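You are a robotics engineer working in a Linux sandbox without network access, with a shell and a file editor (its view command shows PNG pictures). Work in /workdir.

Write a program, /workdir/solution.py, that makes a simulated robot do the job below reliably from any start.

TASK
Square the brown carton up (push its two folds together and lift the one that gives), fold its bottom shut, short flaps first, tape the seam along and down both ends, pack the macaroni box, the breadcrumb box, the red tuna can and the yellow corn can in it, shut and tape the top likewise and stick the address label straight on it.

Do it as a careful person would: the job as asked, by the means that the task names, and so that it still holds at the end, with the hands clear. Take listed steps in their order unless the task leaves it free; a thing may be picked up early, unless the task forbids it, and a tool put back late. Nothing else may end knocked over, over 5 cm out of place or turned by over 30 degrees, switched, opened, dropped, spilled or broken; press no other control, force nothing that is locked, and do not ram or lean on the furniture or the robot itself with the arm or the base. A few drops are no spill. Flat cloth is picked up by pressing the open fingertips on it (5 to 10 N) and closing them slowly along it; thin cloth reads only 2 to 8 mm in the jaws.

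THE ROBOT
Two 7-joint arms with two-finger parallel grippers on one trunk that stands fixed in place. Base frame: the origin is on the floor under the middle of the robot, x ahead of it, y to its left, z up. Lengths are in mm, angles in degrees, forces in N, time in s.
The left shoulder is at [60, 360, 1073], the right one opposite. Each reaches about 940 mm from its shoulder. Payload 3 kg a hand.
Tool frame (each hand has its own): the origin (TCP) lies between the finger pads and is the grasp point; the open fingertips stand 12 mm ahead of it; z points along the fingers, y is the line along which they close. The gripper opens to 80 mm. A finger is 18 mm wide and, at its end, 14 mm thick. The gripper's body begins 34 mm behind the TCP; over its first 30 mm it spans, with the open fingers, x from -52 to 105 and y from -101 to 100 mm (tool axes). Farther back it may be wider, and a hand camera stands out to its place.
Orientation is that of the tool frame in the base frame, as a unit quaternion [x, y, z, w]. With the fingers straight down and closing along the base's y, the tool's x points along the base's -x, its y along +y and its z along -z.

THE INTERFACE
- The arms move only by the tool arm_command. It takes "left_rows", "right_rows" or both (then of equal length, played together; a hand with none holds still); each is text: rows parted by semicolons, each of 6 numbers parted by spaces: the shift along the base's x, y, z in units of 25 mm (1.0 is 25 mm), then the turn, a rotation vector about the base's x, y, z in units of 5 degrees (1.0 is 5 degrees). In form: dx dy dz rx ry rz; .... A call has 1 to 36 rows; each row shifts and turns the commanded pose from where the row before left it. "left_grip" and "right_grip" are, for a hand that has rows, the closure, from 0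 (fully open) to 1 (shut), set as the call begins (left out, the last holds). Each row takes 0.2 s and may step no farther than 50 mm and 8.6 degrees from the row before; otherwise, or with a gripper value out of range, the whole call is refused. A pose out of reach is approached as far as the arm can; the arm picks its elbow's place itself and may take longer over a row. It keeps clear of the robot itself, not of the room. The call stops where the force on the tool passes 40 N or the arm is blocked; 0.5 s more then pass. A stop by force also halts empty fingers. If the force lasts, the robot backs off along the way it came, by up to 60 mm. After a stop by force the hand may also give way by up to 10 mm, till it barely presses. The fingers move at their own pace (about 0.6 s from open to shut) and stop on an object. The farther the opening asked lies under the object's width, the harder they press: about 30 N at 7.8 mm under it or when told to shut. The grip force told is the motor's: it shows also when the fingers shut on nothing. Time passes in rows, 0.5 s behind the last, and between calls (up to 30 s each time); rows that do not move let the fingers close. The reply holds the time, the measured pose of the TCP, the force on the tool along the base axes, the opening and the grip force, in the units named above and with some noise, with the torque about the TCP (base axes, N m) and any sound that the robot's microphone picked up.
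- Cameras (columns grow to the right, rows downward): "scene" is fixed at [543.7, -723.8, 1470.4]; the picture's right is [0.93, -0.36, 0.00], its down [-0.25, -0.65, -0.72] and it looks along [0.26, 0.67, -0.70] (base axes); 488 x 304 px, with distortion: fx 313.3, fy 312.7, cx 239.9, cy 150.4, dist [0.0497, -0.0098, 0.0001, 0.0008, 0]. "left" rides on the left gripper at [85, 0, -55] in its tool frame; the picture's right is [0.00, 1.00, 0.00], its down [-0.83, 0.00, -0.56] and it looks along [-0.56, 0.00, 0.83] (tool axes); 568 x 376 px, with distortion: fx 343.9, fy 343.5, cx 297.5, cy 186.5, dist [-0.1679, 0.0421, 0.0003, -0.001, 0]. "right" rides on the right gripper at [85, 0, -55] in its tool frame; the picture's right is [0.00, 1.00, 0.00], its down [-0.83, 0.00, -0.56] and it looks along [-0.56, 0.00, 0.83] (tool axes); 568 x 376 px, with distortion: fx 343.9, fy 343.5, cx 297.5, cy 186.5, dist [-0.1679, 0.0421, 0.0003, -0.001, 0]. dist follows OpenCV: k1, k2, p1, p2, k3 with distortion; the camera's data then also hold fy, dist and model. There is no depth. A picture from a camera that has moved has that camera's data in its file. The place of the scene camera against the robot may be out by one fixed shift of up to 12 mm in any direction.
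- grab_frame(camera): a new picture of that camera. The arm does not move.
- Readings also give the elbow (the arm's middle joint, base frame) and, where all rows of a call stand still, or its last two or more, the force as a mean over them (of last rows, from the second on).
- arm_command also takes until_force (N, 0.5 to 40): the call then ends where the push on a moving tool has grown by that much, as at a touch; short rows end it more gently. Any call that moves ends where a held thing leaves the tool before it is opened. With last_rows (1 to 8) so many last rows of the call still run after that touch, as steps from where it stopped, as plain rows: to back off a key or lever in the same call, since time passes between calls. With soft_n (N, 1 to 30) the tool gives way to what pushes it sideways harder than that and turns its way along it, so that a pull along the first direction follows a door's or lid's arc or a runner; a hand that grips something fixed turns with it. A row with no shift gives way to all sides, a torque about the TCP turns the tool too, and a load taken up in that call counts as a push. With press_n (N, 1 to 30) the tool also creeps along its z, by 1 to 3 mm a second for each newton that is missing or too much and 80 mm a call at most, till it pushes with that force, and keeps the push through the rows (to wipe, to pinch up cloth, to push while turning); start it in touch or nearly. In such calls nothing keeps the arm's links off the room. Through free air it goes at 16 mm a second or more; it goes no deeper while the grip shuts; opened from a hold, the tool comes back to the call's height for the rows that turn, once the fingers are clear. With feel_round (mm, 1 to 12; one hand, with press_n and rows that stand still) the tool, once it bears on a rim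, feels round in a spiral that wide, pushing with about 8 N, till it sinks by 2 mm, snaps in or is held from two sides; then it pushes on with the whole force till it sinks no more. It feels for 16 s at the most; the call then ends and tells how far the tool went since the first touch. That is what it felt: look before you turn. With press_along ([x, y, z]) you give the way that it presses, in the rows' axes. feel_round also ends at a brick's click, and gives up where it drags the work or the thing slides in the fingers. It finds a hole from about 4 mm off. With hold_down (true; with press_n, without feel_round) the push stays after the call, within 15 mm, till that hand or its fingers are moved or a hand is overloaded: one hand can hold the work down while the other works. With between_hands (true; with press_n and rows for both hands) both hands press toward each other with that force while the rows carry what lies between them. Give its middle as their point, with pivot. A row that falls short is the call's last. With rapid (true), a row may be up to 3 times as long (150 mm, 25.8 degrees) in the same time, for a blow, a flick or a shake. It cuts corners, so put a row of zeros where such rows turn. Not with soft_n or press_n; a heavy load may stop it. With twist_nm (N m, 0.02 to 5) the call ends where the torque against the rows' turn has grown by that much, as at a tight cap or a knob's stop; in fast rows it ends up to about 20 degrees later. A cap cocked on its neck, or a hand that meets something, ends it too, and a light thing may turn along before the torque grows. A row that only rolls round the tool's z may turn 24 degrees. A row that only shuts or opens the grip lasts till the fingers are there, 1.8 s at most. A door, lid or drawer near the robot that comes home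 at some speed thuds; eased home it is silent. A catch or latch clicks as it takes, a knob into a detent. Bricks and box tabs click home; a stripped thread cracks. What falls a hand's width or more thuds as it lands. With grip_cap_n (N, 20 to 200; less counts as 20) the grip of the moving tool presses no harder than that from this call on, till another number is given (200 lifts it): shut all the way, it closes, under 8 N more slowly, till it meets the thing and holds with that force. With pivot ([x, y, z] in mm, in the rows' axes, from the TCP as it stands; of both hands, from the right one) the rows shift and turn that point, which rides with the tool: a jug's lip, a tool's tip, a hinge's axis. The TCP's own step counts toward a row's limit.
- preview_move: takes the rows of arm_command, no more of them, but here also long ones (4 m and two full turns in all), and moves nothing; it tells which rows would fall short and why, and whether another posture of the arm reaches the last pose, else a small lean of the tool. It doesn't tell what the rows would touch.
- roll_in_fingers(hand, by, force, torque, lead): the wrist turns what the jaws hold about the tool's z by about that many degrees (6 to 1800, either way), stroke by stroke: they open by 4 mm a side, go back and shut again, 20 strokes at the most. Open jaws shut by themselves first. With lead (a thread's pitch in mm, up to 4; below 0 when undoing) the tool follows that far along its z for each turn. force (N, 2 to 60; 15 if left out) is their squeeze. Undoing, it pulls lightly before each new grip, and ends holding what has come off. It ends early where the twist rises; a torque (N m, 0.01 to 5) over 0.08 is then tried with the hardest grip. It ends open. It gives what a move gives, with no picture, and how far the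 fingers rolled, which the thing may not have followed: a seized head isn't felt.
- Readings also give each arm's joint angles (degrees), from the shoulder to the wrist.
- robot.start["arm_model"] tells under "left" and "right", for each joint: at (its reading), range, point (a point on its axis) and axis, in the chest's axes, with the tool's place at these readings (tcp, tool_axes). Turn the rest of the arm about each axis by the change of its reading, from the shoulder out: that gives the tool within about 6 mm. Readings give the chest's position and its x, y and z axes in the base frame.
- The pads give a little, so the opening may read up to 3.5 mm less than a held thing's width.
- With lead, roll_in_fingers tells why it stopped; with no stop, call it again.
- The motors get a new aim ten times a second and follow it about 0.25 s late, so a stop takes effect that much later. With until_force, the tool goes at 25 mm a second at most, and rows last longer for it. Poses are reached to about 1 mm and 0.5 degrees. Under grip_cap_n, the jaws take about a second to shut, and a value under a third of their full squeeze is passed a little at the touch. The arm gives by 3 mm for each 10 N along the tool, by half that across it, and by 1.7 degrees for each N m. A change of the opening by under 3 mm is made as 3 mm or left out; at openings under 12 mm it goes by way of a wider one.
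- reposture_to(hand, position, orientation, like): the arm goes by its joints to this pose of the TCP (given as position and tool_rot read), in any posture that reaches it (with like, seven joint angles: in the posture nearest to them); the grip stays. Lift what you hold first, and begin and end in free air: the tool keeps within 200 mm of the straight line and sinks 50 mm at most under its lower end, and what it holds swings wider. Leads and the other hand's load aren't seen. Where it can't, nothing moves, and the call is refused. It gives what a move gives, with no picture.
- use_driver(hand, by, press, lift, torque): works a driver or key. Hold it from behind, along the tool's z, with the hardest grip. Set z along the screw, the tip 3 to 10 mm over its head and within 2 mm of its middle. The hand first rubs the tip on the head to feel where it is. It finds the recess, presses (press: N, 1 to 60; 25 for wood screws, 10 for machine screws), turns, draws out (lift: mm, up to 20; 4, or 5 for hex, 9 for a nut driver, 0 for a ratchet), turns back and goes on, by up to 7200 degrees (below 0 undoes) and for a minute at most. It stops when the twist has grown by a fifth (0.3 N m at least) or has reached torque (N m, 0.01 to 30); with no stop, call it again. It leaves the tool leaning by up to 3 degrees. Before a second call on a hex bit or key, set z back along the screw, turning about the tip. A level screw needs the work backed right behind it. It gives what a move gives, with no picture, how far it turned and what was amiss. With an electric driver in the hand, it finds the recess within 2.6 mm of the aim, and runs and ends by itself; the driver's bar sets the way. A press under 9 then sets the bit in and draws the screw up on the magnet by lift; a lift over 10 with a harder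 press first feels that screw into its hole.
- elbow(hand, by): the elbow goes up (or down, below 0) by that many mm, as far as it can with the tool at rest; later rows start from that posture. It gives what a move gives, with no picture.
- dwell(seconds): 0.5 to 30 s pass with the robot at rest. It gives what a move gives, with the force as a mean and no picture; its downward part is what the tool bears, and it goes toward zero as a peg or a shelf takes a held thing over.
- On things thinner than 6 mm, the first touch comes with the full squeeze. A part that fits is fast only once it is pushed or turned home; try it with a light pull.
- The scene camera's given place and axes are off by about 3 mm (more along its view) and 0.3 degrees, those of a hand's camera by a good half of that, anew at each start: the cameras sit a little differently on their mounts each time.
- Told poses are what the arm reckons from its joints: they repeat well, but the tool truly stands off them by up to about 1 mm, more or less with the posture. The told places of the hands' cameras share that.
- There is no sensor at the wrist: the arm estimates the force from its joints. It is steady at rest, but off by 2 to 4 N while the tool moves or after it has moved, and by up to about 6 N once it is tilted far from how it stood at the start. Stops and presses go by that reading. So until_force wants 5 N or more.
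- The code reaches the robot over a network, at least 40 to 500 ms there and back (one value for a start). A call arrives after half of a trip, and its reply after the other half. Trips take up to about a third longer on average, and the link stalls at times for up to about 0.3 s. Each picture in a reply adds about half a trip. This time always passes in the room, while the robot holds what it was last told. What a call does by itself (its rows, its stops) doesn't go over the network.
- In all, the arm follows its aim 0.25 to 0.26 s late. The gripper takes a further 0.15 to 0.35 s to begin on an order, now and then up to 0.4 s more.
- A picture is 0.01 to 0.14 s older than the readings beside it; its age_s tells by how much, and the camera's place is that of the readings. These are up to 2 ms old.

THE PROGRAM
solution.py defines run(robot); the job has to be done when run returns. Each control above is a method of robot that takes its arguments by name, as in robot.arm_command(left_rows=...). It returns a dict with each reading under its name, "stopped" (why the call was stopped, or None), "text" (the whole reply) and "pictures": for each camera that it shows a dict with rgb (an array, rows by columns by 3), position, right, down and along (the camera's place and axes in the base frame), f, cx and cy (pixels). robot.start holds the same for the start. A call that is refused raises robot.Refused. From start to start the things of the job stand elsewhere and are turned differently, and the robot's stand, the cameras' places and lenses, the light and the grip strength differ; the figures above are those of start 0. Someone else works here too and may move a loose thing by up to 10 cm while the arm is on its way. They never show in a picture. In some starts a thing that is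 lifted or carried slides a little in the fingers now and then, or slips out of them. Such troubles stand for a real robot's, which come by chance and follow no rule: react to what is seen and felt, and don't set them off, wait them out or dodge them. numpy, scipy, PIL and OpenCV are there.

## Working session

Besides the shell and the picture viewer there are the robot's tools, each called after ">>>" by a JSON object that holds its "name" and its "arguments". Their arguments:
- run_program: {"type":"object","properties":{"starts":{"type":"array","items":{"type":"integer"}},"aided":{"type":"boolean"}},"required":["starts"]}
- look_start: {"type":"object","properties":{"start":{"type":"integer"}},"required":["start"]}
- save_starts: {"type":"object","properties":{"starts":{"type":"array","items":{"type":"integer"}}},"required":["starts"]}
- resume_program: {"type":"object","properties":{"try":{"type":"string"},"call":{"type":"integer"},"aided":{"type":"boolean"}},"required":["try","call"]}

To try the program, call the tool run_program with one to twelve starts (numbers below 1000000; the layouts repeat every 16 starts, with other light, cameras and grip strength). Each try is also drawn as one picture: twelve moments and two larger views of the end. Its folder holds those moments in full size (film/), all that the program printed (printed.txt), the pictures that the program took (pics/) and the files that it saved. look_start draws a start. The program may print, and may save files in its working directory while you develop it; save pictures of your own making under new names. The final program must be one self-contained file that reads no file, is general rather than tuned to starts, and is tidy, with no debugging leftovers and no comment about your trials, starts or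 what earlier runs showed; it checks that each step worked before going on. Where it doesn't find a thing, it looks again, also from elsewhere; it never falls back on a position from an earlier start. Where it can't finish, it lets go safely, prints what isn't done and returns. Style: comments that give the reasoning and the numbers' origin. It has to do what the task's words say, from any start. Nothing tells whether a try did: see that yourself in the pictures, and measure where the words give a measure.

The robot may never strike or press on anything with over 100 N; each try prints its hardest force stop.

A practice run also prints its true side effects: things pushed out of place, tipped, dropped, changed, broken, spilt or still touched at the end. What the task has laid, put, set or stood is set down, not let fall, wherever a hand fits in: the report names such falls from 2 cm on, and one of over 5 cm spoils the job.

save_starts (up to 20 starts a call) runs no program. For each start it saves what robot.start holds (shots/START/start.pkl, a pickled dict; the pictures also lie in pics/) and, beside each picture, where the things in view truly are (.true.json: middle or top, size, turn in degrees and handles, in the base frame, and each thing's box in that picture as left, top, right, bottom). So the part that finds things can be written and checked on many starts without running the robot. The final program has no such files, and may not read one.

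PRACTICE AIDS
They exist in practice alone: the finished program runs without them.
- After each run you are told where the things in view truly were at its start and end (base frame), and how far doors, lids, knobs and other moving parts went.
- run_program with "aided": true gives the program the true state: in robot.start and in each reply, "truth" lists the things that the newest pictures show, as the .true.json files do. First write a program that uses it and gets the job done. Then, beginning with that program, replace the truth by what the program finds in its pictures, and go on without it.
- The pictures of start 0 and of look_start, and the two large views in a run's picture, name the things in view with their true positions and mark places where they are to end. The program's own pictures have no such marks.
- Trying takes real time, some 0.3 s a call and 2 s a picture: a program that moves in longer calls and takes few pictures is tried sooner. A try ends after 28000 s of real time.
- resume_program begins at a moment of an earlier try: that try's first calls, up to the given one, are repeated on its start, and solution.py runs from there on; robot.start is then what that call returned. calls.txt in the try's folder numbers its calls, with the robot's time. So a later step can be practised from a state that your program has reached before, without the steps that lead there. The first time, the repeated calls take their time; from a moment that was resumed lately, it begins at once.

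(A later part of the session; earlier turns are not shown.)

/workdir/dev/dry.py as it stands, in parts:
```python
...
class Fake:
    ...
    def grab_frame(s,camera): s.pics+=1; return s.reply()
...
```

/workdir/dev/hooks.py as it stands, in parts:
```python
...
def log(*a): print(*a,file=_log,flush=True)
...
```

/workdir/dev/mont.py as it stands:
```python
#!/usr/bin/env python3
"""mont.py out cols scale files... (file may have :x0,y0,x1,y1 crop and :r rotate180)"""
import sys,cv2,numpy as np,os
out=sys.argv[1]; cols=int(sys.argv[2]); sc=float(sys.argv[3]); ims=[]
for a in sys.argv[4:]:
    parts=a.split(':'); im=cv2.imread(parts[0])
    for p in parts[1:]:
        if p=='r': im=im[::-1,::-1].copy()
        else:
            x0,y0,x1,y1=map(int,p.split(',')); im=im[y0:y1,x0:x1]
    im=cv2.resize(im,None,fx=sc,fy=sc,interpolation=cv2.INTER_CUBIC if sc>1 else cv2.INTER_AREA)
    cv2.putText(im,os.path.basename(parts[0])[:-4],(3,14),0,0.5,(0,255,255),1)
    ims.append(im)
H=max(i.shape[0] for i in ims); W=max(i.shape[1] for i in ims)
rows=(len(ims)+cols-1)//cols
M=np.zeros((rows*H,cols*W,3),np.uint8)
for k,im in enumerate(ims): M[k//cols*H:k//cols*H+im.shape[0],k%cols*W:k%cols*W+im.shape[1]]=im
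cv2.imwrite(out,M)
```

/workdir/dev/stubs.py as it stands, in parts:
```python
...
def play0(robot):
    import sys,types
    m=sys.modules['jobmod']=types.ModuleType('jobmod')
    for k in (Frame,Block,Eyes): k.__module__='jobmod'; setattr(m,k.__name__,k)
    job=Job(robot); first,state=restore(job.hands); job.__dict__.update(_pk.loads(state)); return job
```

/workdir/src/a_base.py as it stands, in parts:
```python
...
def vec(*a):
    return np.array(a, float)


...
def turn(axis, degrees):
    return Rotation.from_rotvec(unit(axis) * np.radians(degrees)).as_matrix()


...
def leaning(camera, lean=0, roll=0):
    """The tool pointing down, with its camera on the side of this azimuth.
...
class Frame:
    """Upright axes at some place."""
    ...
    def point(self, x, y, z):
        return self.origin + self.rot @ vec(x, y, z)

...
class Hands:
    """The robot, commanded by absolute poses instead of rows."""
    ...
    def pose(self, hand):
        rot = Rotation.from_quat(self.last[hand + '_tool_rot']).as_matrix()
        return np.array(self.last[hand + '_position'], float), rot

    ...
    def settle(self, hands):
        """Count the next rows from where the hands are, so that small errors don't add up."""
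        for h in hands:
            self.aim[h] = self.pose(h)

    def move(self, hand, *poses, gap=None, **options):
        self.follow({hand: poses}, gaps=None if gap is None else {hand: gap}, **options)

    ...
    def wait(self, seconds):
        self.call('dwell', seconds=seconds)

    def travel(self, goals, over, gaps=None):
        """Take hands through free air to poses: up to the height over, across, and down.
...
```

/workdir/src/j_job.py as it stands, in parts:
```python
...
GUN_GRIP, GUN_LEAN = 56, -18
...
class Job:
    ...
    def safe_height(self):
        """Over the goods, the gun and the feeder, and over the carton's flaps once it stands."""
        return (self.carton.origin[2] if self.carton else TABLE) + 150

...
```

```bash
cd /workdir; for s in 21 22 16 1 10 14 5 11; do f=runs/060_start$s/log.txt; echo "== $s: $(grep -c 'SEE' $f) sees; NOT: $(grep -c ' NOT ' $f)"; grep -E "stopped|thud|snap|NOT" $f | grep -v UF | sed 's/ T [-0-9. ]* g/ g/; s/ q [-0-9 ]*/ /' | cut -c1-170 | head -8; done
```

```text
== 21: 65 sees; NOT: 0
#142 t363 r run_gun:1471 e1.9/0.5 433.6 -187.9 1208.7 F 0.8 0.2 -4.4 g22.1 heard: snap
#295 t761 r run_gun:1471 e2.3/0.5 434.5 -178.7 1135.7 F -1.4 0.9 -2.8 g22.0 heard: snap
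#296 t767 r tape:1401 e164.8/0.4 717.3 -618.3 968.8 F -0.1 -1.9 0.4 g0.0 heard: thud | stopped in row 25 (right hand): the held thing left the tool; the commanded pose is
== 22: 105 sees; NOT: 0
#185 t406 r run_gun:1471 e1.8/0.5 435.0 -147.8 1208.2 F -1.1 -0.2 -3.4 g22.0 heard: snap
#339 t804 r run_gun:1468 e2.7/0.9 363.4 -134.4 873.7 F -5.6 0.9 -3.0 g24.3 heard: rip, snap, rip
#340 t808 r run_gun:1471 e2.1/0.3 419.6 -133.8 1136.2 F -2.4 0.3 -4.6 g22.0 heard: snap
== 16: 73 sees; NOT: 0
#153 t394 r run_gun:1471 e2.1/0.7 437.5 -143.7 1209.0 F 1.6 -1.3 -7.9 g21.8 heard: snap
#302 t798 r run_gun:1468 e4.5/1.1 408.1 -136.2 873.2 F -7.3 -1.3 -7.4 g22.5 heard: rip, rip, snap, rip
#303 t802 r run_gun:1471 e2.1/0.8 466.4 -134.9 1135.6 F 1.5 -0.9 -7.7 g21.8 heard: snap
== 1: 79 sees; NOT: 5
#156 t397 r run_gun:1471 e1.5/0.1 438.4 -187.2 1208.1 F 0.3 2.3 -6.2 g21.9 heard: snap
#221 t549 r pick:980 e0.9/0.3 827.6 -346.7 859.5 F 0.6 1.4 -0.1 g38.8 stopped in row 5 (right hand): the held thing left the tool; the commanded pose is now the measured 
#312 t792 r run_gun:1450 e282.1/69.6 763.0 -453.8 1040.4 F 0.6 -0.1 -1.4 g0.0 heard: thud | stopped in row 9 (right hand): the held thing left the tool; the commanded pos
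SEE carton  NOT the long flaps stand at 56 and 108 degrees
SEE gun  NOT did not see the tape gun
SEE gun  NOT did not see the tape gun
SEE gun  NOT did not see the tape gun
SEE gun  NOT did not see the tape gun
== 10: 75 sees; NOT: 0
#10 t17 l shift_goo:1020 e76.9/0.3 719.0 65.3 883.9 F -0.4 1.4 0.5 g0.0 heard: thud | stopped in row 12 (left hand): the held thing left the tool; the commanded pose is n
#167 t393 r run_gun:1471 e1.8/0.1 435.7 -190.4 1207.9 F 0.7 2.8 -4.3 g21.9 heard: snap
#320 t786 r run_gun:1471 e1.1/0.4 467.5 -184.9 1135.7 F 0.3 3.1 -3.8 g21.9 heard: snap, rip, snap
== 14: 68 sees; NOT: 0
#154 t442 r run_gun:1471 e0.7/0.4 441.5 -188.2 1208.2 F -0.5 -0.3 -6.0 g21.8 heard: snap
#305 t882 r run_gun:1468 e3.2/1.1 403.7 -181.6 874.1 F -6.8 -1.7 -5.1 g23.5 heard: rip, rip, snap, rip
#306 t886 r run_gun:1471 e1.9/0.4 462.0 -181.1 1137.0 F 0.0 -0.7 -6.4 g21.8 heard: rip, snap
== 5: 78 sees; NOT: 0
#69 t124 r pick:980 e0.6/0.4 850.4 -182.6 863.3 F -0.4 2.1 -0.2 g28.3 stopped in row 5 (right hand): the held thing left the tool; the commanded pose is now the measured 
#172 t410 r run_gun:1471 e1.3/0.8 435.4 -188.6 1208.1 F -0.7 1.7 -5.9 g22.0 heard: snap
#324 t800 r run_gun:1468 e4.9/1.1 392.4 -174.1 874.2 F -8.3 1.4 -2.2 g22.4 heard: rip, rip, snap, rip
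#325 t804 r run_gun:1471 e3.0/0.6 450.4 -173.9 1135.8 F -0.4 0.1 -4.1 g22.0 heard: snap
== 11: 56 sees; NOT: 0
#122 t318 r run_gun:1471 e1.2/0.4 438.0 -131.2 1208.2 F -2.3 -0.1 -2.2 g21.8 heard: snap
#264 t670 r take_gun:1430 e61.0/0.3 713.9 -518.7 868.0 F 0.9 0.0 1.3 g0.0 stopped in row 4 (right hand): the held thing left the tool; the commanded pose is now the measu
#280 t712 r run_gun:1468 e4.4/1.1 396.9 -122.8 872.9 F -9.1 -0.5 0.8 g22.6 heard: rip, rip, snap, rip
#281 t716 r run_gun:1471 e1.5/0.6 455.8 -122.8 1136.3 F -1.6 0.4 -1.8 g21.8 heard: snap
```

```bash
cd /workdir; cat > dev/k2.py <<'E'
def gunrel(self,tag=''):
    hands=self.hands
    r=hands.robot.grab_frame(camera='right'); p,rot=hands.pose(R); T={t['name']:t for t in r['truth']}
    g=T.get('red tape gun'); l=hands.last
    if not g: return log('G',tag,'unseen g%.1f'%l['right_finger_gap'],p)
    rot=rot@turn(Y,-GUN_LEAN); h=np.array(g['handles'][0]); d=rot.T@(np.array(g['centre'])-h)
    log('G',tag,'t%.1f'%r['t'] if 't' in r else '',p.round(),'handle',(rot.T@(h-p)).round(1),'dir',d.round(1),'g%.1f'%l['right_finger_gap'],'N%.1f'%l['right_grasp_force'],np.array(l['right_contact_force']).round(),hands.heard); hands.heard=''
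def run(robot):
    self=play0(robot); hands=self.hands; hands.settle((R,))
    carton=self.carton=Frame((659.8,-174.7,854.5),-2.3)
    def roller(x, up, tilt, twist=0):
        gun = carton.rot @ turn(Y, tilt - 90) @ leaning(90, 90)
        return (carton.point(x, 0, up) - gun @ vec(GUN_GRIP - 236, -34, 0), gun @ turn(Z, twist) @ turn(Y, GUN_LEAN))
    gunrel(self,'start')
    ways={}
    f=Hands.follow
    hands.follow=lambda w,**k: ways.update(w)
    a=dict(hands.aim); hands.travel({R: roller(160, 45, 80)}, self.safe_height()); hands.aim=a; del hands.follow
    w=ways[R]; log(len(w))
    for i in range(0,len(w),2):
        try: hands.move(R,*w[i:i+2],step=48,swing=8.4)
        except Trouble as e: log('G',e); gunrel(self,i); break
        gunrel(self,i)
    for i in range(3): hands.wait(2); gunrel(self,'wait')
E
dev/b k2.py 60_1 s14; sed -n 309,313p runs/060_start1/calls.txt
```

```text
060_start1 MARK s14 call 302 real 753
309 785.8 s arm_command
310 787.8 s arm_command
311 788.7 s arm_command
312 791.7 s arm_command
313 795.0 s arm_command
```

>>> {"name": "resume_program", "arguments": {"try": "060_start1", "call": 311, "aided": true}}

```text
start 1: the program ran to its end; ended at 804 s after 13 calls; force stops 0; side effects: kit carton back top is still touched; kit carton front top is still touched; picture: runs/061_start1/film.png
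truly, at the start (base frame, mm): brown carton middle [723.0, -275.0, 752.0], turned -90.0 degrees; macaroni box middle [915.0, -227.0, 770.0], turned -168.0 degrees; brown carton inside top [678.0, -275.0, 828.0], turned -90.0 degrees; breadcrumb box middle [909.0, -411.0, 767.0], turned -99.0 degrees; red tuna can middle [589.0, -2.0, 769.0], turned 174.0 degrees; yellow corn can middle [741.0, -17.0, 771.0], turned 44.0 degrees; address label middle [848.0, -5.0, 825.0], turned -90.0 degrees; brown carton back bottom flap middle [634.0, -425.0, 761.0], turned to 0.0 degrees (shut 90.0, open 0.0); brown carton right bottom flap middle [638.0, -460.0, 754.0], turned to -0.0 degrees (shut 90.0, open 0.0); brown carton front bottom flap middle [634.0, -275.0, 752.0], turned to 0.0 degrees (shut 90.0, open 0.0); brown carton back wall middle [723.0, -425.0, 761.0], turned to 178.0 degrees (shut 90.0, open 0.0); brown carton left bottom flap middle [638.0, -240.0, 758.0], turned to 0.0 degrees (shut 90.0, open 0.0); brown carton left wall middle [723.0, -240.0, 758.0], turned to 2.0 degrees (shut 90.0, open 0.0); brown carton back top flap middle [812.0, -425.0, 761.0], turned to 0.0 degrees (shut 90.0, open 0.0); red tape gun middle [747.0, -646.0, 779.0], turned 10.0 degrees; label feeder middle [874.0, -5.0, 787.0], turned -90.0 degrees
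truly, at the end (base frame, mm): brown carton middle [659.0, -253.0, 802.0], turned 178.0 degrees; macaroni box middle [735.0, -168.0, 777.0], turned -93.0 degrees; brown carton inside top [662.0, -176.0, 758.0], turned 178.0 degrees; breadcrumb box middle [657.0, -172.0, 770.0], turned -92.0 degrees; red tuna can middle [655.0, -201.0, 806.0], turned 172.0 degrees; yellow corn can middle [659.0, -138.0, 808.0], turned -48.0 degrees; address label middle [848.0, -5.0, 825.0], turned -90.0 degrees; brown carton right top flap middle [585.0, -172.0, 849.0], turned to 89.6 degrees (shut 90.0, open 0.0); brown carton back top flap middle [657.0, -137.0, 855.0], turned to 87.2 degrees (shut 90.0, open 0.0); brown carton right wall middle [547.0, -172.0, 802.0], turned to 87.5 degrees (shut 90.0, open 0.0); brown carton front top flap middle [661.0, -215.0, 855.0], turned to 87.4 degrees (shut 90.0, open 0.0); brown carton back wall middle [659.0, -99.0, 802.0], turned to 92.5 degrees (shut 90.0, open 0.0); brown carton left top flap middle [733.0, -180.0, 849.0], turned to 89.6 degrees (shut 90.0, open 0.0); brown carton front bottom flap middle [661.0, -215.0, 752.0], turned to 90.0 degrees (shut 90.0, open 0.0); brown carton left bottom flap middle [733.0, -180.0, 755.0], turned to 89.7 degrees (shut 90.0, open 0.0); brown carton left wall middle [771.0, -180.0, 802.0], turned to 87.5 degrees (shut 90.0, open 0.0)
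truly, parts that move: brown carton back bottom flap turns from 90 (shut) to 0 (open) degrees: 0 at the start, -62.5 to 90.3 on the way, 90 at the end; brown carton right bottom flap turns from 90 (shut) to 0 (open) degrees: -0 at the start, -2.2 to 128.1 on the way, 89.7 at the end; brown carton front bottom flap turns from 90 (shut) to 0 (open) degrees: 0 at the start, -63.7 to 90.3 on the way, 90 at the end; brown carton back wall turns from 90 (shut) to 0 (open) degrees: 178 at the start, 45 to 178 on the way, 92.5 at the end; brown carton left bottom flap turns from 90 (shut) to 0 (open) degrees: 0 at the start, 0 to 127.8 on the way, 89.7 at the end; brown carton left wall turns from 90 (shut) to 0 (open) degrees: 2 at the start, 2 to 135 on the way, 87.5 at the end; brown carton back top flap turns from 90 (shut) to 0 (open) degrees: 0 at the start, -81.9 to 90.3 on the way, 87.2 at the end; brown carton left top flap turns from 90 (shut) to 0 (open) degrees: 0 at the start, 0 to 124.8 on the way, 89.6 at the end
```

```bash
cd /workdir; grep -E '^G|stopped|^[0-9]' runs/061*/log.txt | cut -c1-200; grep -E '^G|stopped' runs/05[56]*/log.txt | cut -c1-200 | head -20
```

```text
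G start  [ 716. -668.  929.] handle [56.6 -1.6  1.2] dir [-93.3  17.4  -0.3] g21.9 N33.6 [ 1. -2. -3.] 
17
G 0  [ 723. -635. 1010.] handle [56.  -1.4  1. ] dir [-93.7  17.7   0. ] g21.9 N33.6 [-0. -2. -5.] 
G 2  [ 737. -571. 1020.] handle [56.  -0.9  0.7] dir [-93.7  17.9   0. ] g21.9 N33.7 [-1. -1. -5.] 
#305 t794 r run:1806 e1.5/0.0 752.3 -505.8 1031.2 F 0.2 -0.5 -0.7 T 0.44 -0.19 -0.03 g0.0 q -7 28 -13 88 39 64 -15 heard: thud | stopped in row 2 (right hand): the held thing left the tool; the comman
G stopped in row 2 (right hand): the held thing left the tool; the commanded pose is now the measured one
G 4  [ 752. -506. 1031.] handle [ 60.8 -89.8 266.8] dir [-91.7   5.  -24.1] g0.0 N23.4 [ 0. -0. -1.] heard: thud
G wait  [ 752. -506. 1031.] handle [ 60.8 -92.  270.3] dir [-91.    6.5 -26.7] g0.0 N23.4 [ 0. -1. -0.] 
G wait  [ 752. -506. 1031.] handle [ 60.8 -92.  270.3] dir [-91.    6.5 -26.7] g0.0 N23.2 [ 0. -0. -0.] 
G wait  [ 752. -506. 1031.] handle [ 60.8 -91.9 270.3] dir [-91.    6.5 -26.7] g0.0 N23.8 [ 0. -1. -0.] 
runs/056_start10/log.txt:#155 t360 r run:1799 e0.5/0.2 697.9 -572.3 808.9 F 1.3 -0.8 -1.7 T 0.01 0.03 0.15 g0.0 q -10 42 -8 97 8 41 -33 stopped in row 2 (right hand): the held thing left the tool; the
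```

```bash
cd /workdir; cat src/b_model.py src/d_find.py
```

```text
# Sizes in mm, measured on the things themselves.
TABLE = 750.0                   # the table top's height
LENGTH, WIDTH, FLAP = 220, 150, 75      # the carton's inside, and the length of its flaps
CARD = 3.4                      # the card's thickness
WALL = 101                      # from hinge to hinge; the short flaps' hinges lie a card's thickness lower
UPENDED_RIM = TABLE + 177       # the long flaps' hinges while the carton stands on its open top flaps
UPRIGHT_RIM = TABLE + 104.5     # and while it stands on its taped bottom
LABEL = (114, 76)
FEEDER_TOP = TABLE + 75
GUN_AXIS = TABLE + 29           # the middle of the tape gun's handle as it lies

MACARONI, BREADCRUMBS, TUNA, CORN = 'macaroni box', 'breadcrumb box', 'tuna can', 'corn can'
BOXES, CANS = (BREADCRUMBS, MACARONI), (TUNA, CORN)
SIZES = {MACARONI: (110, 54, 40), BREADCRUMBS: (90, 50, 34), TUNA: (55, 55, 38), CORN: (55, 55, 42)}
COLOURS = {MACARONI: 'blue', BREADCRUMBS: 'orange', TUNA: 'red', CORN: 'yellow'}


def on_flap(angle, radius, off=CARD):
    """The point on a flap's outer face, as (outward, up) from its hinge; angle is 0 upright, 90 shut."""
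    return off * cosd(angle) - radius * sind(angle), off * sind(angle) + radius * cosd(angle)


class Block(Frame):
    """An upright box or cylinder, with its axes at the middle of its foot."""

    def __init__(self, frame, size, cylinder=False):
        super().__init__(frame.origin, frame.yaw)
        self.size, self.cylinder = size, cylinder

    def at(self, frame):
        return Block(frame, self.size, self.cylinder)

    def turned_from(self, other):
        return 0 if self.cylinder else wrapped(self.yaw - other.yaw, 180)

    def outline(self):
        """Points round its foot and its top."""
        length, width, height = self.size
        if self.cylinder:
            ring = [heading(a) * width / 2 for a in range(0, 360, 10)]
        else:
            ring = [vec(*p, 0) * (length, width, 0) for t in np.linspace(-0.5, 0.5, 6)
                    for p in ((t, -0.5), (t, 0.5), (-0.5, t), (0.5, t))]
        return np.vstack([ring, ring + height * Z]) @ self.rot.T + self.origin

    def distance(self, points):
        """Roughly how far the nearest of these points lies outside it."""
        x, y, z = ((points - self.origin) @ self.rot).T
        length, width, height = self.size
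        aside = np.hypot(x, y) - width / 2 if self.cylinder else np.maximum(abs(x) - length / 2, abs(y) - width / 2)
        return np.maximum(aside, abs(z - height / 2) - height / 2).min()

    def grasp(self, camera, lean, roll, depth, along=0):
        """The pose with the fingertips this far below its top, and this far from its middle toward the
        camera's side. What bears is the pads' last 10 mm, whose middle is 7 mm ahead of the TCP."""
        rot = leaning(camera, lean, roll)
        return self.origin + (self.size[2] - depth + 5) * Z + along * heading(camera) - 7 * rot[:, 2], rot


def open_carton(rim):
    """The upright carton as Blocks, with its long flaps spread by 50 degrees."""
    flaps = {'flaps at %d' % up: Block(rim.moved(0, 0, up - 8), (LENGTH, WIDTH + 2.4 * up, 20)) for up in (15, 30, 45)}
    return {'carton': Block(rim.moved(0, 0, -WALL - CARD), (LENGTH + 10, WIDTH + 8, WALL + FLAP)), **flaps}


def hand_parts(gap):
    """The hand as boxes: ranges of the tool's x and y, and of the distance behind the fingertips."""
    fingers = [((-9, 9), sorted((s * gap / 2, s * (gap / 2 + thick))), d)
               for s in (-1, 1) for thick, d in ((14, (0, 18)), (24, (25, 46)))]
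    body, camera, bracket, wrist = (((-24, 24), (-101, 101), (46, 105)), ((64, 106), (-21, 21), (46, 88)),
                                    ((-52, 31), (-18, 18), (62, 102)), ((-44, 44), (-44, 44), (115, 200)))
    return fingers + [body, camera, bracket, wrist]


def hand_points(pose, gap):
    """Points through the whole hand, less than 25 mm apart."""
    grids = [np.meshgrid(*(np.linspace(a, b, 2 + int((b - a) / 25)) for a, b in part)) for part in hand_parts(gap)]
    x, y, d = np.hstack([np.reshape(grid, (3, -1)) for grid in grids])
    return np.column_stack([x, y, 12 - d]) @ pose[1].T + pose[0]
class NotSeen(Trouble):
    """The pictures don't show a thing, or not in the state that was expected."""


def best_fit(what, views, shape, colours, guesses, extras=(), least=0.55):
    """The best Fit from these first guesses; one that leaves no doubt ends the search."""
    best = None
    for guess in guesses:
        fit = Fit(views, shape, colours, guess, extras)
        if fit.filled > 0.75 and fit.edged > (best.edged if best else least):
            best = fit
            if fit.edged > (1 + least) / 2:
                break
    if best is None:
        raise NotSeen('did not see ' + what)
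    return best


def patches(views, colour, z, level, yaws, behind=0):
    """Guesses from the patches of a colour that would lie over the table at the height z. Where the
    colour is on a thing's side, its middle lies some way behind the patch."""
    for view in views:
        for spot in [spot for spot in view.spots(colour, z) if 450 < spot[0] < 1020 and abs(spot[1]) < 800][:6]:
            x, y, _ = spot + behind * heading(azimuth(spot - view.position))
            yield from (Frame((x, y, level), yaw) for yaw in yaws)


def around(guess):
    """The guess, then places up to 100 mm from it."""
    return [guess] + [guess.moved(*by * heading(a), yaw) for by, yaw in ((40, 0), (40, 20), (40, -20), (85, 0))
                      for a in range(0, 360, 60)]


def see_table(views):
    """The x of the table's near edge and the y of its left edge."""
    xs, ys = np.arange(400, 950), np.arange(600, -500, -1)
    plan = np.stack(np.broadcast_arrays(xs[:, None], ys, TABLE), -1)

    def green(view):
        seen = view.sample(view.masks['table'] * view.open, view.project(plan)) > 0.5
        return cv2.morphologyEx(np.uint8(seen), cv2.MORPH_OPEN, np.ones((9, 9))) > 0

    # The camera that is farthest ahead sees least of the table's front, which has the same colour.
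    near, left = (green(max(views, key=lambda view: view.position[axis])) for axis in (0, 1))
    if min(near.mean(), left.mean()) < 0.03:
        raise NotSeen('did not see the table')
    # Things hide parts of the edges, so the outer quarter of the readings counts.
    return np.percentile(xs[near.argmax(0)[near.any(0)]], 25), np.percentile(ys[left.argmax(1)[left.any(1)]], 75)


def see_flat(views, guess=None):
    """The middle of the flat carton, y toward its left fold. Each layer has one long and one short wall."""
    wall, reach, fold = WALL / 2, WALL / 2 + FLAP, (LENGTH + WIDTH) / 2
    parts = [box((-reach, reach), (-32, fold - 3), (0, CARD)), box((-reach, reach), (3 - fold, 32), (8.5, 12)),
             box((CARD - reach, reach - CARD), (3 - fold, fold - 3), (3, 8)), box((-wall, wall), (-fold, fold), (3, 8))]
    guesses = chain([guess] if guess else [], patches(views, 'brown', TABLE + 10, TABLE, (0, -20, 20)),
                    around(guess) if guess else [])
    return best_fit('the flat carton', views, lambda: parts, ['brown'], guesses).frame


def see_goods(views, name, guess=None):
    length, width, height = SIZES[name]
    if name in CANS:
        part, colours, yaws, behind = disc(0, 0, width / 2, (0, height)), ['metal'], [0], 0.4 * width
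    else:
        part = box((-length / 2, length / 2), (-width / 2, width / 2), (0, height))
        colours, yaws, behind = [COLOURS[name], 'not table'], [0, 90, 45, 135], 0     # glare can wash its colour out
    # It may be hidden in some of the pictures; then the others have to do, one by one.
    for some in [views] + [[view] for view in views if len(views) > 1]:
        guesses = patches(some, COLOURS[name], TABLE + height / 2, TABLE, yaws, behind)
        if guess:
            guesses = chain([guess], (spot for spot in guesses if np.linalg.norm(spot.origin - guess.origin) < 160))
        with suppress(NotSeen):
            return Block(best_fit(name, some, lambda: [part], colours, guesses).frame, SIZES[name], name in CANS)
    raise NotSeen('did not see the ' + name)


def see_gun(views, guess=None):
    """The tape gun by its red handle and hub: the handle's middle, x toward the roll. The handle alone
    would fit either way round, so a gun that has been seen before is only looked for about that way."""
    def shape(hub):
        return [box((-58.6, 67.2), (-10.3, 10.3), (-18, 18)), disc(126, 26.4, hub, (27.5, 28.5))]

    yaws = guess.yaw + np.array([0, -30, 30]) if guess else range(0, 360, 30)
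    guesses = chain([guess] if guess else [], patches(views, 'red', GUN_AXIS + 10, GUN_AXIS, yaws))
    return best_fit('the tape gun', views, shape, ['red'], guesses, [(36.5, 1)], least=0.7).frame


def see_label(views, guess=None):
    """The middle of the label's near end, x along it."""
    length, width = LABEL
    level = guess.origin[2] if guess else FEEDER_TOP
    guesses = chain([guess] if guess else [],
                    (middle.moved(-length / 2, 0, 0) for middle in patches(views, 'white', level, level, (0, -25, 25))))
    return best_fit('the label', views, lambda: [box((-1, length), (-width / 2, width / 2), (0, 0.1))], ['white'],
                    guesses, least=0.7).frame


def see_tube(views, guess):
    """The squared carton on its side: the middle of its top, and its shear in degrees short of square."""
    def shape(shear):
        x, y = WALL / 2 + FLAP, LENGTH / 2
        parts = [box((-x, x), (2 - y, y - 2), (-WIDTH - 2 * CARD, 0)),
                 box((CARD - x, x - CARD), (-y - CARD, y + CARD), (2 - WIDTH - CARD, -2 - CARD))]
        return [part - np.outer(part[:, 2] + WIDTH / 2 + CARD, Y) * sind(shear) for part in parts]

    fit = best_fit('the squared carton', views, shape, ['brown'], around(guess), [(0, 10)])
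    fit.frame.shear = fit.extras[0]
    return fit.frame


def see_carton(views, guess, long_flaps, short_flaps):
    """The standing carton, with its upper flaps at about these angles: the middle of its rim, x along the
    seam, and the right long flap's angle."""
    def flap(angle, half_width, hinge, outward, down):
        section = [on_flap(angle, radius, off) for radius in (0, FLAP) for off in (-CARD / 2, CARD / 2)]
        return np.array([(hinge + CARD / 2 + out) * outward + side * half_width * np.cross(Z, outward) +
                         (up - CARD / 2 - down) * Z for out, up in section for side in (-1, 1)])

    def shape(left, right, far, near, shear):
        x, y = LENGTH / 2 + CARD - 1, WIDTH / 2 + CARD - 1      # the creases take the corners off
        parts = [box((-x, x), (-y, y), (TABLE - guess.origin[2], -CARD)),
                 flap(left, LENGTH / 2 - 3, WIDTH / 2, Y, 0), flap(right, LENGTH / 2 - 3, WIDTH / 2, -Y, 0),
                 flap(far, WIDTH / 2 - 3, LENGTH / 2, X, CARD), flap(near, WIDTH / 2 - 3, LENGTH / 2, -X, CARD)]
        return [part + np.outer(part[:, 1], X) * sind(shear) for part in parts]

    extras = [(long_flaps, 10)] * 2 + [(short_flaps, 10)] * 2 + [(0, 2)]
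    fit = best_fit('the carton as it should stand', views, shape, ['brown'], around(guess), extras)
    # The outline doesn't show how far a flap is pushed in, only how far it stands out.
    if abs(np.minimum(fit.extras[:2], 90) - long_flaps).max() > 22:
        raise NotSeen('the long flaps stand at %.0f and %.0f degrees' % tuple(fit.extras[:2]))
    fit.frame.right_flap = fit.extras[1]
    return fit.frame


def shows_tape(views, carton):
    """Whether tape lies all along the seam and down both ends. It is warmer in tone than the card on
    either side of it by 0.3 or more, except where it glares, so the best view of each place counts."""
    end = LENGTH / 2 + CARD
    places = [(x, 0, Z) for x in range(-100, 101, 25)] + [(s * end, z, s * X) for s in (-1, 1) for z in (-12, -25, -35)]

    def contrast(view, x, z, normal):
        points = np.array([[carton.point(x, side * y, z) for y in (4, 8, 12, 36, 42, 48) for side in (-1, 1)]])
        pixels = view.project(points)
        if unit(view.position - points[0, 0]) @ carton.rot @ normal < 0.2 or view.sample(view.open, pixels).min() < 0.9:
            return 0
        warmth = view.sample(view.warmth, pixels)[0]
        return np.median(warmth[:6]) - np.median(warmth[6:])

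    return all(max(contrast(view, *place) for view in views) > 0.15 for place in places)


def area_inside(view, carton, colour, height):
    """How many square mm of a colour show inside the open carton, this far over its floor."""
    xs, ys = np.arange(-LENGTH / 2, LENGTH / 2), np.arange(-WIDTH / 2, WIDTH / 2)
    plan = np.stack(np.broadcast_arrays(xs[:, None], ys, height - WALL), -1) @ carton.rot.T + carton.origin
    seen = view.sample(view.masks[colour] * view.open, view.project(plan)) > 0.5
    return cv2.morphologyEx(np.uint8(seen), cv2.MORPH_OPEN, np.ones((7, 7))).sum()      # without specks and print
```

```bash
cd /workdir; cat src/c_sight.py; grep -v TRUTH runs/046_start21/log.txt | sed -n '/#264/,$p' | cut -c1-150 | head -14; grep TRUTH runs/046_start21/log.txt | sed -n '$p' | grep -o '[a-z ]*can[^;]*'
```

```text
class View:
    """One picture: its camera, and which of its pixels have which colour."""

    def __init__(self, picture, tint, hands):
        """tint is the table's tones in this camera; hands are the (pose, gap) of those that may hide things."""
        self.position = np.array(picture['position'])
        self.axes = np.array([picture[axis] for axis in ('right', 'down', 'along')])
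        self.matrix = np.array([[picture['f'], 0, picture['cx']], [0, picture['fy'], picture['cy']], [0, 0, 1]])
        self.dist = np.array(picture['dist'], float)
        self.rgb = picture['rgb'].astype(np.float32)
        self.open = np.ones(self.rgb.shape[:2], np.uint8)
        for (p, rot), gap in hands:
            for (x0, x1), (y0, y1), (d0, d1) in hand_parts(gap):
                part = box((x0 - 2, x1 + 2), (y0 - 3, y1 + 3), (6 - d1, 13 - d0)) @ rot.T + p
                if self.ideal(part)[1].min() > 20:
                    cv2.fillConvexPoly(self.open, cv2.convexHull(self.project(part).astype(np.int32)), 0)

        # Against white, the table has red and blue of -0.14 and -0.09; card has 0.24 and -0.30, the floor
        # 0.09 and -0.10, tape 0.4 and -0.6. The limits lie between such neighbours.
        red, blue, light = self.tones(picture)
        dazzling = (self.rgb.max(2) > 245) & (np.hypot(red, blue) < 0.12)       # clipped, so without any tint
        red, blue = red - tint[0] - 0.14, blue - tint[1] - 0.09
        self.warmth = red - blue
        table = (red < -0.07) & (blue < 0.02) & (blue > -0.3)
        brown = (red > 0.12) & (blue < -0.2)
        self.masks = {'table': table, 'not table': ~table, 'brown': brown,
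                      'metal': ~table & ~(brown & (red < 0.33) & (blue > -0.42)),
                      'blue': blue > 0.12, 'orange': (red > 0.33) & (blue < -0.75),
                      'red': (red > 0.4) & (blue > -0.3), 'yellow': (red > 0) & (red < 0.3) & (blue < -0.6),
                      'grey': (abs(self.warmth) < 0.25) & (light > tint[2] - 1),
                      'white': dazzling | (abs(red) < 0.07) & (abs(blue) < 0.12) & (light > tint[2] - 0.5)}
        for colour in ('blue', 'orange', 'white'):      # closed over the print on them
            self.masks[colour] = cv2.morphologyEx(np.uint8(self.masks[colour]), cv2.MORPH_CLOSE, np.ones((5, 5)))

    @staticmethod
    def tones(picture):
        """Logarithms of red over green and of blue over green, which shade leaves alone, and of green."""
        r, g, b = np.log(cv2.GaussianBlur(picture['rgb'].astype(np.float32), (0, 0), 0.8) + 4).transpose(2, 0, 1)
        return r - g, b - g, g

    @staticmethod
    def tint(picture):
        """The table's tones: it is the least red of all that isn't blue."""
        red, blue, light = View.tones(picture)
        table = (blue < 0.12) & (blue - red < 0.25) & (light > np.median(light) - 0.7)
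        table &= red < np.percentile(red[table], 8) + 0.05
        return [np.median(tone[table]) for tone in (red, blue, light)]

    def ideal(self, points):
        """Places in a picture without distortion, in focal lengths, and depths."""
        local = (points - self.position) @ self.axes.T
        return local[..., :2] / np.maximum(local[..., 2:], 1), local[..., 2]

    def project(self, points):
        x, y = np.moveaxis(self.ideal(points)[0], -1, 0)
        k1, k2, p1, p2, k3 = self.dist
        r2 = np.minimum(x * x + y * y, 1.5)         # the lens's formula only holds up to the picture's corners
        gain = 1 + r2 * (k1 + r2 * (k2 + r2 * k3)) + 2 * (p1 * y + p2 * x) * (r2 < 1.5)
        bent = np.stack([x * gain + p2 * r2, y * gain + p1 * r2], -1)
        return np.clip(bent * self.matrix.diagonal()[:2] + self.matrix[:2, 2], -9999, 9999)

    def rays(self, pixels):
        ideal = cv2.undistortPoints(np.array([pixels], float), self.matrix, self.dist).reshape(-1, 2)
        return np.column_stack([ideal, np.ones(len(ideal))]) @ self.axes

    def on_level(self, pixel, z):
        ray = self.rays([pixel])[0]
        return self.position + ray * (z - self.position[2]) / min(ray[2], -0.01)

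    @staticmethod
    def sample(image, pixels):
        """The image's values at a table of pixels; 0 outside it."""
        return cv2.remap(np.float32(image), np.float32(pixels), None, cv2.INTER_LINEAR)

    def finger(self, pose, side, gap):
        """Where an open finger's dark pad seems to meet its light back, and where its tip seems to end: y
        and z on the face that it turns to the camera, as if the fingers stood 80 mm apart."""
        def patch(ys, zs):
            points = np.stack(np.broadcast_arrays(9, side * (ys[:, None] + gap / 2 - 40), zs), -1)
            return np.log(self.sample(self.rgb, self.project(points @ pose[1].T + pose[0])) + 10)

        ys, zs = np.arange(43, 57, 0.1), np.arange(3, 16, 0.1)
        light = patch(ys, np.arange(-1, 4, 0.3)).mean((1, 2))
        y = ys[3 + np.argmax(light[6:] - light[:-6])]
        colours = patch(y + np.arange(-6, 4, 0.3), zs)
        return y, zs[3 + np.argmax(np.median(np.linalg.norm(colours[:, 6:] - colours[:, :-6], axis=2), 0))]

    def spots(self, colour, z):
        """Where patches of a colour lie, if they are at this height; the largest first."""
        mask = cv2.morphologyEx(np.uint8(self.masks[colour]) & self.open, cv2.MORPH_OPEN, np.ones((2, 2)))
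        _, _, stats, middles = cv2.connectedComponentsWithStats(mask)
        return [self.on_level(middles[i], z) for i in 1 + np.argsort(-stats[1:, 4]) if stats[i, 4] > 15]

    def silhouette(self, parts):
        """Points about 5 px apart on the outline of convex parts, as weights of the parts' corners, and
        the outline's outward normals there."""
        corners = np.vstack(parts)
        ideal, pick = np.float32(self.ideal(corners)[0] * self.matrix[0, 0]), np.eye(len(corners))
        weights, steps, first = [], [], 0
        covered = np.zeros(self.open.shape, np.uint8)
        for part in parts:
            hull = first + cv2.convexHull(ideal[first:first + len(part)], returnPoints=False)[:, 0]
            ring = []
            for a, b in zip(hull, np.roll(hull, -1)):
                count = 1 + int(min(np.linalg.norm(ideal[b] - ideal[a]) / 5, 150))
                edge = [pick[a] + (pick[b] - pick[a]) * (i + 0.5) / count for i in range(count)]
                ring += [pick[a], *edge]
                weights += edge
                steps += [(pick[b] - pick[a]) / 100] * count
            cv2.fillPoly(covered, [np.int32(self.project(ring @ corners).round())], 1)
            first += len(part)
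        weights = np.array(weights)
        pixels = self.project(weights @ corners)
        normals = (self.project((weights + steps) @ corners) - pixels)[:, ::-1] * (1, -1)
        normals /= np.linalg.norm(normals, axis=1, keepdims=True) + 1e-9
        keep = (self.sample(covered, [pixels + 3 * normals])[0] < 0.5) & (self.sample(self.open, [pixels])[0] > 0.9)
        return weights[keep], pixels[keep], normals[keep]

    def edges(self, colours, pixels, normals, reach):
        """For each point, how far along its normal the nearest end of one of these colours lies, whether
        there is one within reach, and whether the colour is there just inside the point."""
        offsets = np.arange(-reach - 3, reach + 4)
        lines = pixels[:, None] + offsets[:, None] * normals[:, None]
        profiles = np.array([self.sample(self.masks[colour], lines) for colour in colours])
        windows = np.lib.stride_tricks.sliding_window_view
        steps = (windows(profiles, 7, -1) @ vec(1, 1, 1, 0, -1, -1, -1) / 3).max(0)
        steps *= windows(self.sample(self.open, lines), 7, -1).min(-1)
        best = (steps - 0.25 * abs(offsets[3:-3]) / reach).argmax(1)
        # A mask ends early or late in a blurred edge; the true one lies half way between the colours.
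        across = offsets[3 + best][:, None] + np.arange(-3, 3.1, 0.5)
        shades = self.sample(self.rgb, pixels[:, None] + across[..., None] * normals[:, None])
        contrast = shades[:, :1] - shades[:, -1:]
        inner = ((shades - shades[:, -1:]) * contrast).sum(-1) / ((contrast ** 2).sum(-1) + 1)
        edge = across[:, 0] + 0.5 * inner.clip(0, 1).sum(1) - 0.25
        within = pixels[:, None] - np.arange(2, 6)[:, None] * normals[:, None]
        filled = np.max([self.sample(self.masks[colour], within) for colour in colours], (0, 2)) > 0.5
        return edge, steps[np.arange(len(best)), best] > 0.6, filled


def box(x, y, z):
    return np.array([(a, b, c) for a in x for b in y for c in z], float)


def disc(x, y, radius, z):
    return np.array([vec(x, y, c) + radius * heading(a) for a in range(0, 360, 15) for c in z])


class Fit:
    """A shape, moved about on its level until its outline lies on the edges of its colours.

    shape(*extras) gives convex parts in its own axes; extras are (expected value, spread).
    """

    def __init__(self, views, shape, colours, guess, extras=(), reaches=(24, 12, 6, 4)):
        self.views, self.shape, self.colours, self.z = views, shape, colours, guess.origin[2]
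        expected, spreads = np.array([(guess.origin[0], 30), (guess.origin[1], 30), (guess.yaw, 20), *extras]).T
        self.values = expected
        for reach in reaches:
            matches = self.match(reach)
            for _ in range(3):
                # Gauss-Newton steps, in which far-off matches count for little.
                misses = self.misses(self.values, matches)
                slopes = np.array([self.misses(self.values + step, matches) - misses
                                   for step in 0.1 * np.eye(len(expected))]) / 0.1
                weighted = slopes / (1 + (4 * misses / reach) ** 2)
                self.values = self.values - np.linalg.solve(weighted @ slopes.T + np.diag(spreads ** -2),
                                                            weighted @ misses + (self.values - expected) / spreads ** 2)
        self.match(2)
        self.frame, self.extras = self.place(self.values), self.values[3:]

    def place(self, values):
        return Frame((values[0], values[1], self.z), values[2])

    def parts(self, values):
        frame = self.place(values)
        return [part @ frame.rot.T + frame.origin for part in self.shape(*values[3:])]

    def match(self, reach):
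        """Pair the outline with edges. Of the outline in view, the share edged has an edge near it, and
        the share filled has the colour inside it."""
        matches, counts = [], np.zeros(3)
        for view in self.views:
            weights, pixels, normals = view.silhouette(self.parts(self.values))
            if len(pixels):
                edge, found, filled = view.edges(self.colours, pixels, normals, reach)
                matches.append((view, weights[found], normals[found], (pixels + edge[:, None] * normals)[found]))
                counts += len(found), found.sum(), filled.sum()
        self.points = counts[0]
        self.edged, self.filled = counts[1:] / max(counts[0], 30)
        return matches

    def misses(self, values, matches):
        corners = np.vstack(self.parts(values))
        return np.concatenate([[]] + [((view.project(weights @ corners) - goals) * normals).sum(1)
                                      for view, weights, normals, goals in matches])


class Eyes:
    """The hands' cameras. Each sits up to 4 mm off its told place, which its own fingers show."""

    def __init__(self):
        self.tints, self.fingers = {}, {L: [], R: []}

    def view(self, picture, camera, hands):
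        hands = {h: (hands.pose(h), hands.gap(h)) for h in (L, R)}
        if camera not in self.tints:
            self.tints[camera] = View.tint(picture)
        view = View(picture, self.tints[camera], hands.values())
        if camera in hands:
            pose, gap = hands[camera]
            if gap > 78:
                self.fingers[camera].append([view.finger(pose, side, gap) for side in (1, -1)])
            (left, _), (right, _) = np.median(self.fingers[camera], 0)
            seen = vec(9, (left - right) / 2, np.median(np.array(self.fingers[camera])[..., 1]))
            # With the camera in its told place, the pads end at y = 49.4 and z = 9.9.
            view.position += pose[1] @ (vec(9, 0, 9.9) - CAMERA - 2 * 49.4 / (left + right) * (seen - CAMERA))
        return view
#264 t645 l pack:1514 e49.1/2.3 675.8 -92.3 1004.9 F 0.0 1.1 -1.5 T -0.20 -0.02 -0.03 g0.0 q 41 35 -7 81 9 50 118 heard: thud | stopped in row 8 (left
#265 t648 l travel_al:917 e0.4/0.2 673.5 -136.0 1001.3 F -0.8 0.8 0.2 T -0.29 0.08 0.14 g79.9 q 29 39 7 79 32 46 104 
#265 t648 r travel_al:917 e0.4/0.3 519.9 -514.6 1100.1 F 1.5 -0.7 0.4 T -0.02 0.28 0.00 g79.9 q -10 -12 -7 127 -1 64 -17 
#266 pic left
#267 t652 l from_abov:850 e1.0/0.2 500.1 89.9 1131.0 F 0.8 -0.7 0.2 T -0.07 -0.02 0.06 g79.9 q 25 -7 6 118 0 69 30 
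#267 t652 r from_abov:850 e0.8/0.4 590.2 -379.3 1130.2 F 1.3 -1.0 0.1 T 0.03 0.13 -0.04 g79.9 q -3 -4 1 115 0 69 -2 
#268 pic left
#269 pic right
SEE goods corn [676.8 -48.1 750. ] y-0.9  q0.87/0.95/39 ERR [-0.2 -2.1  0. ] 0.0
#270 t654 l look_at_c:893 e0.1/0.5 538.0 -31.2 1116.0 F 0.3 0.4 -1.2 T -0.01 0.02 -0.09 g79.9 q 29 7 10 104 -1 62 -4 
#270 t654 r look_at_c:893 e0.8/0.2 538.2 -322.0 1115.5 F -0.2 0.1 -0.3 T -0.14 0.09 -0.13 g79.9 q 2 -15 0 130 4 61 -44 
#271 pic left
#272 pic right
SEE carton  [ 672.8 -176.1  854.5] y-2.3 [-44.7 -44.    0.1  -1.2  -2.3] q0.95/0.97/427 ERR [-0.7 -2.1  0. ] -0.3
 red tuna can [649, -207, 806] y-170 t0
 yellow corn can [650, -141, 808] y132 t0
```

```bash
cd /workdir; for s in 5 22 14 10; do ls runs/060_start$s/pics/*right.png | tail -4 | tr '\n' ' '; echo; done; grep -v TRUTH runs/060_start5/log.txt | sed -n '/STEP 14/,$p' | grep -E "pic|STEP" | tr '\n' ' '
```

```text
runs/060_start5/pics/380_right.png runs/060_start5/pics/383_right.png runs/060_start5/pics/385_right.png runs/060_start5/pics/413_right.png 
runs/060_start22/pics/397_right.png runs/060_start22/pics/400_right.png runs/060_start22/pics/402_right.png runs/060_start22/pics/430_right.png 
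runs/060_start14/pics/362_right.png runs/060_start14/pics/364_right.png runs/060_start14/pics/366_right.png runs/060_start14/pics/394_right.png 
runs/060_start10/pics/375_right.png runs/060_start10/pics/377_right.png runs/060_start10/pics/379_right.png runs/060_start10/pics/407_right.png 
STEP 14 tape the top #309 pic right #311 pic right #332 pic left #333 pic right #335 pic right #337 pic right STEP 15 stick the label on #340 pic left #363 pic left #364 pic right 
```

```bash
cd /workdir; python3 dev/mont.py /tmp/m.png 3 0.8 runs/060_start5/pics/385_right.png runs/060_start22/pics/402_right.png runs/060_start14/pics/366_right.png runs/060_start10/pics/379_right.png runs/060_start5/pics/383_right.png runs/060_start5/pics/413_right.png
```

```text
(no output)
```

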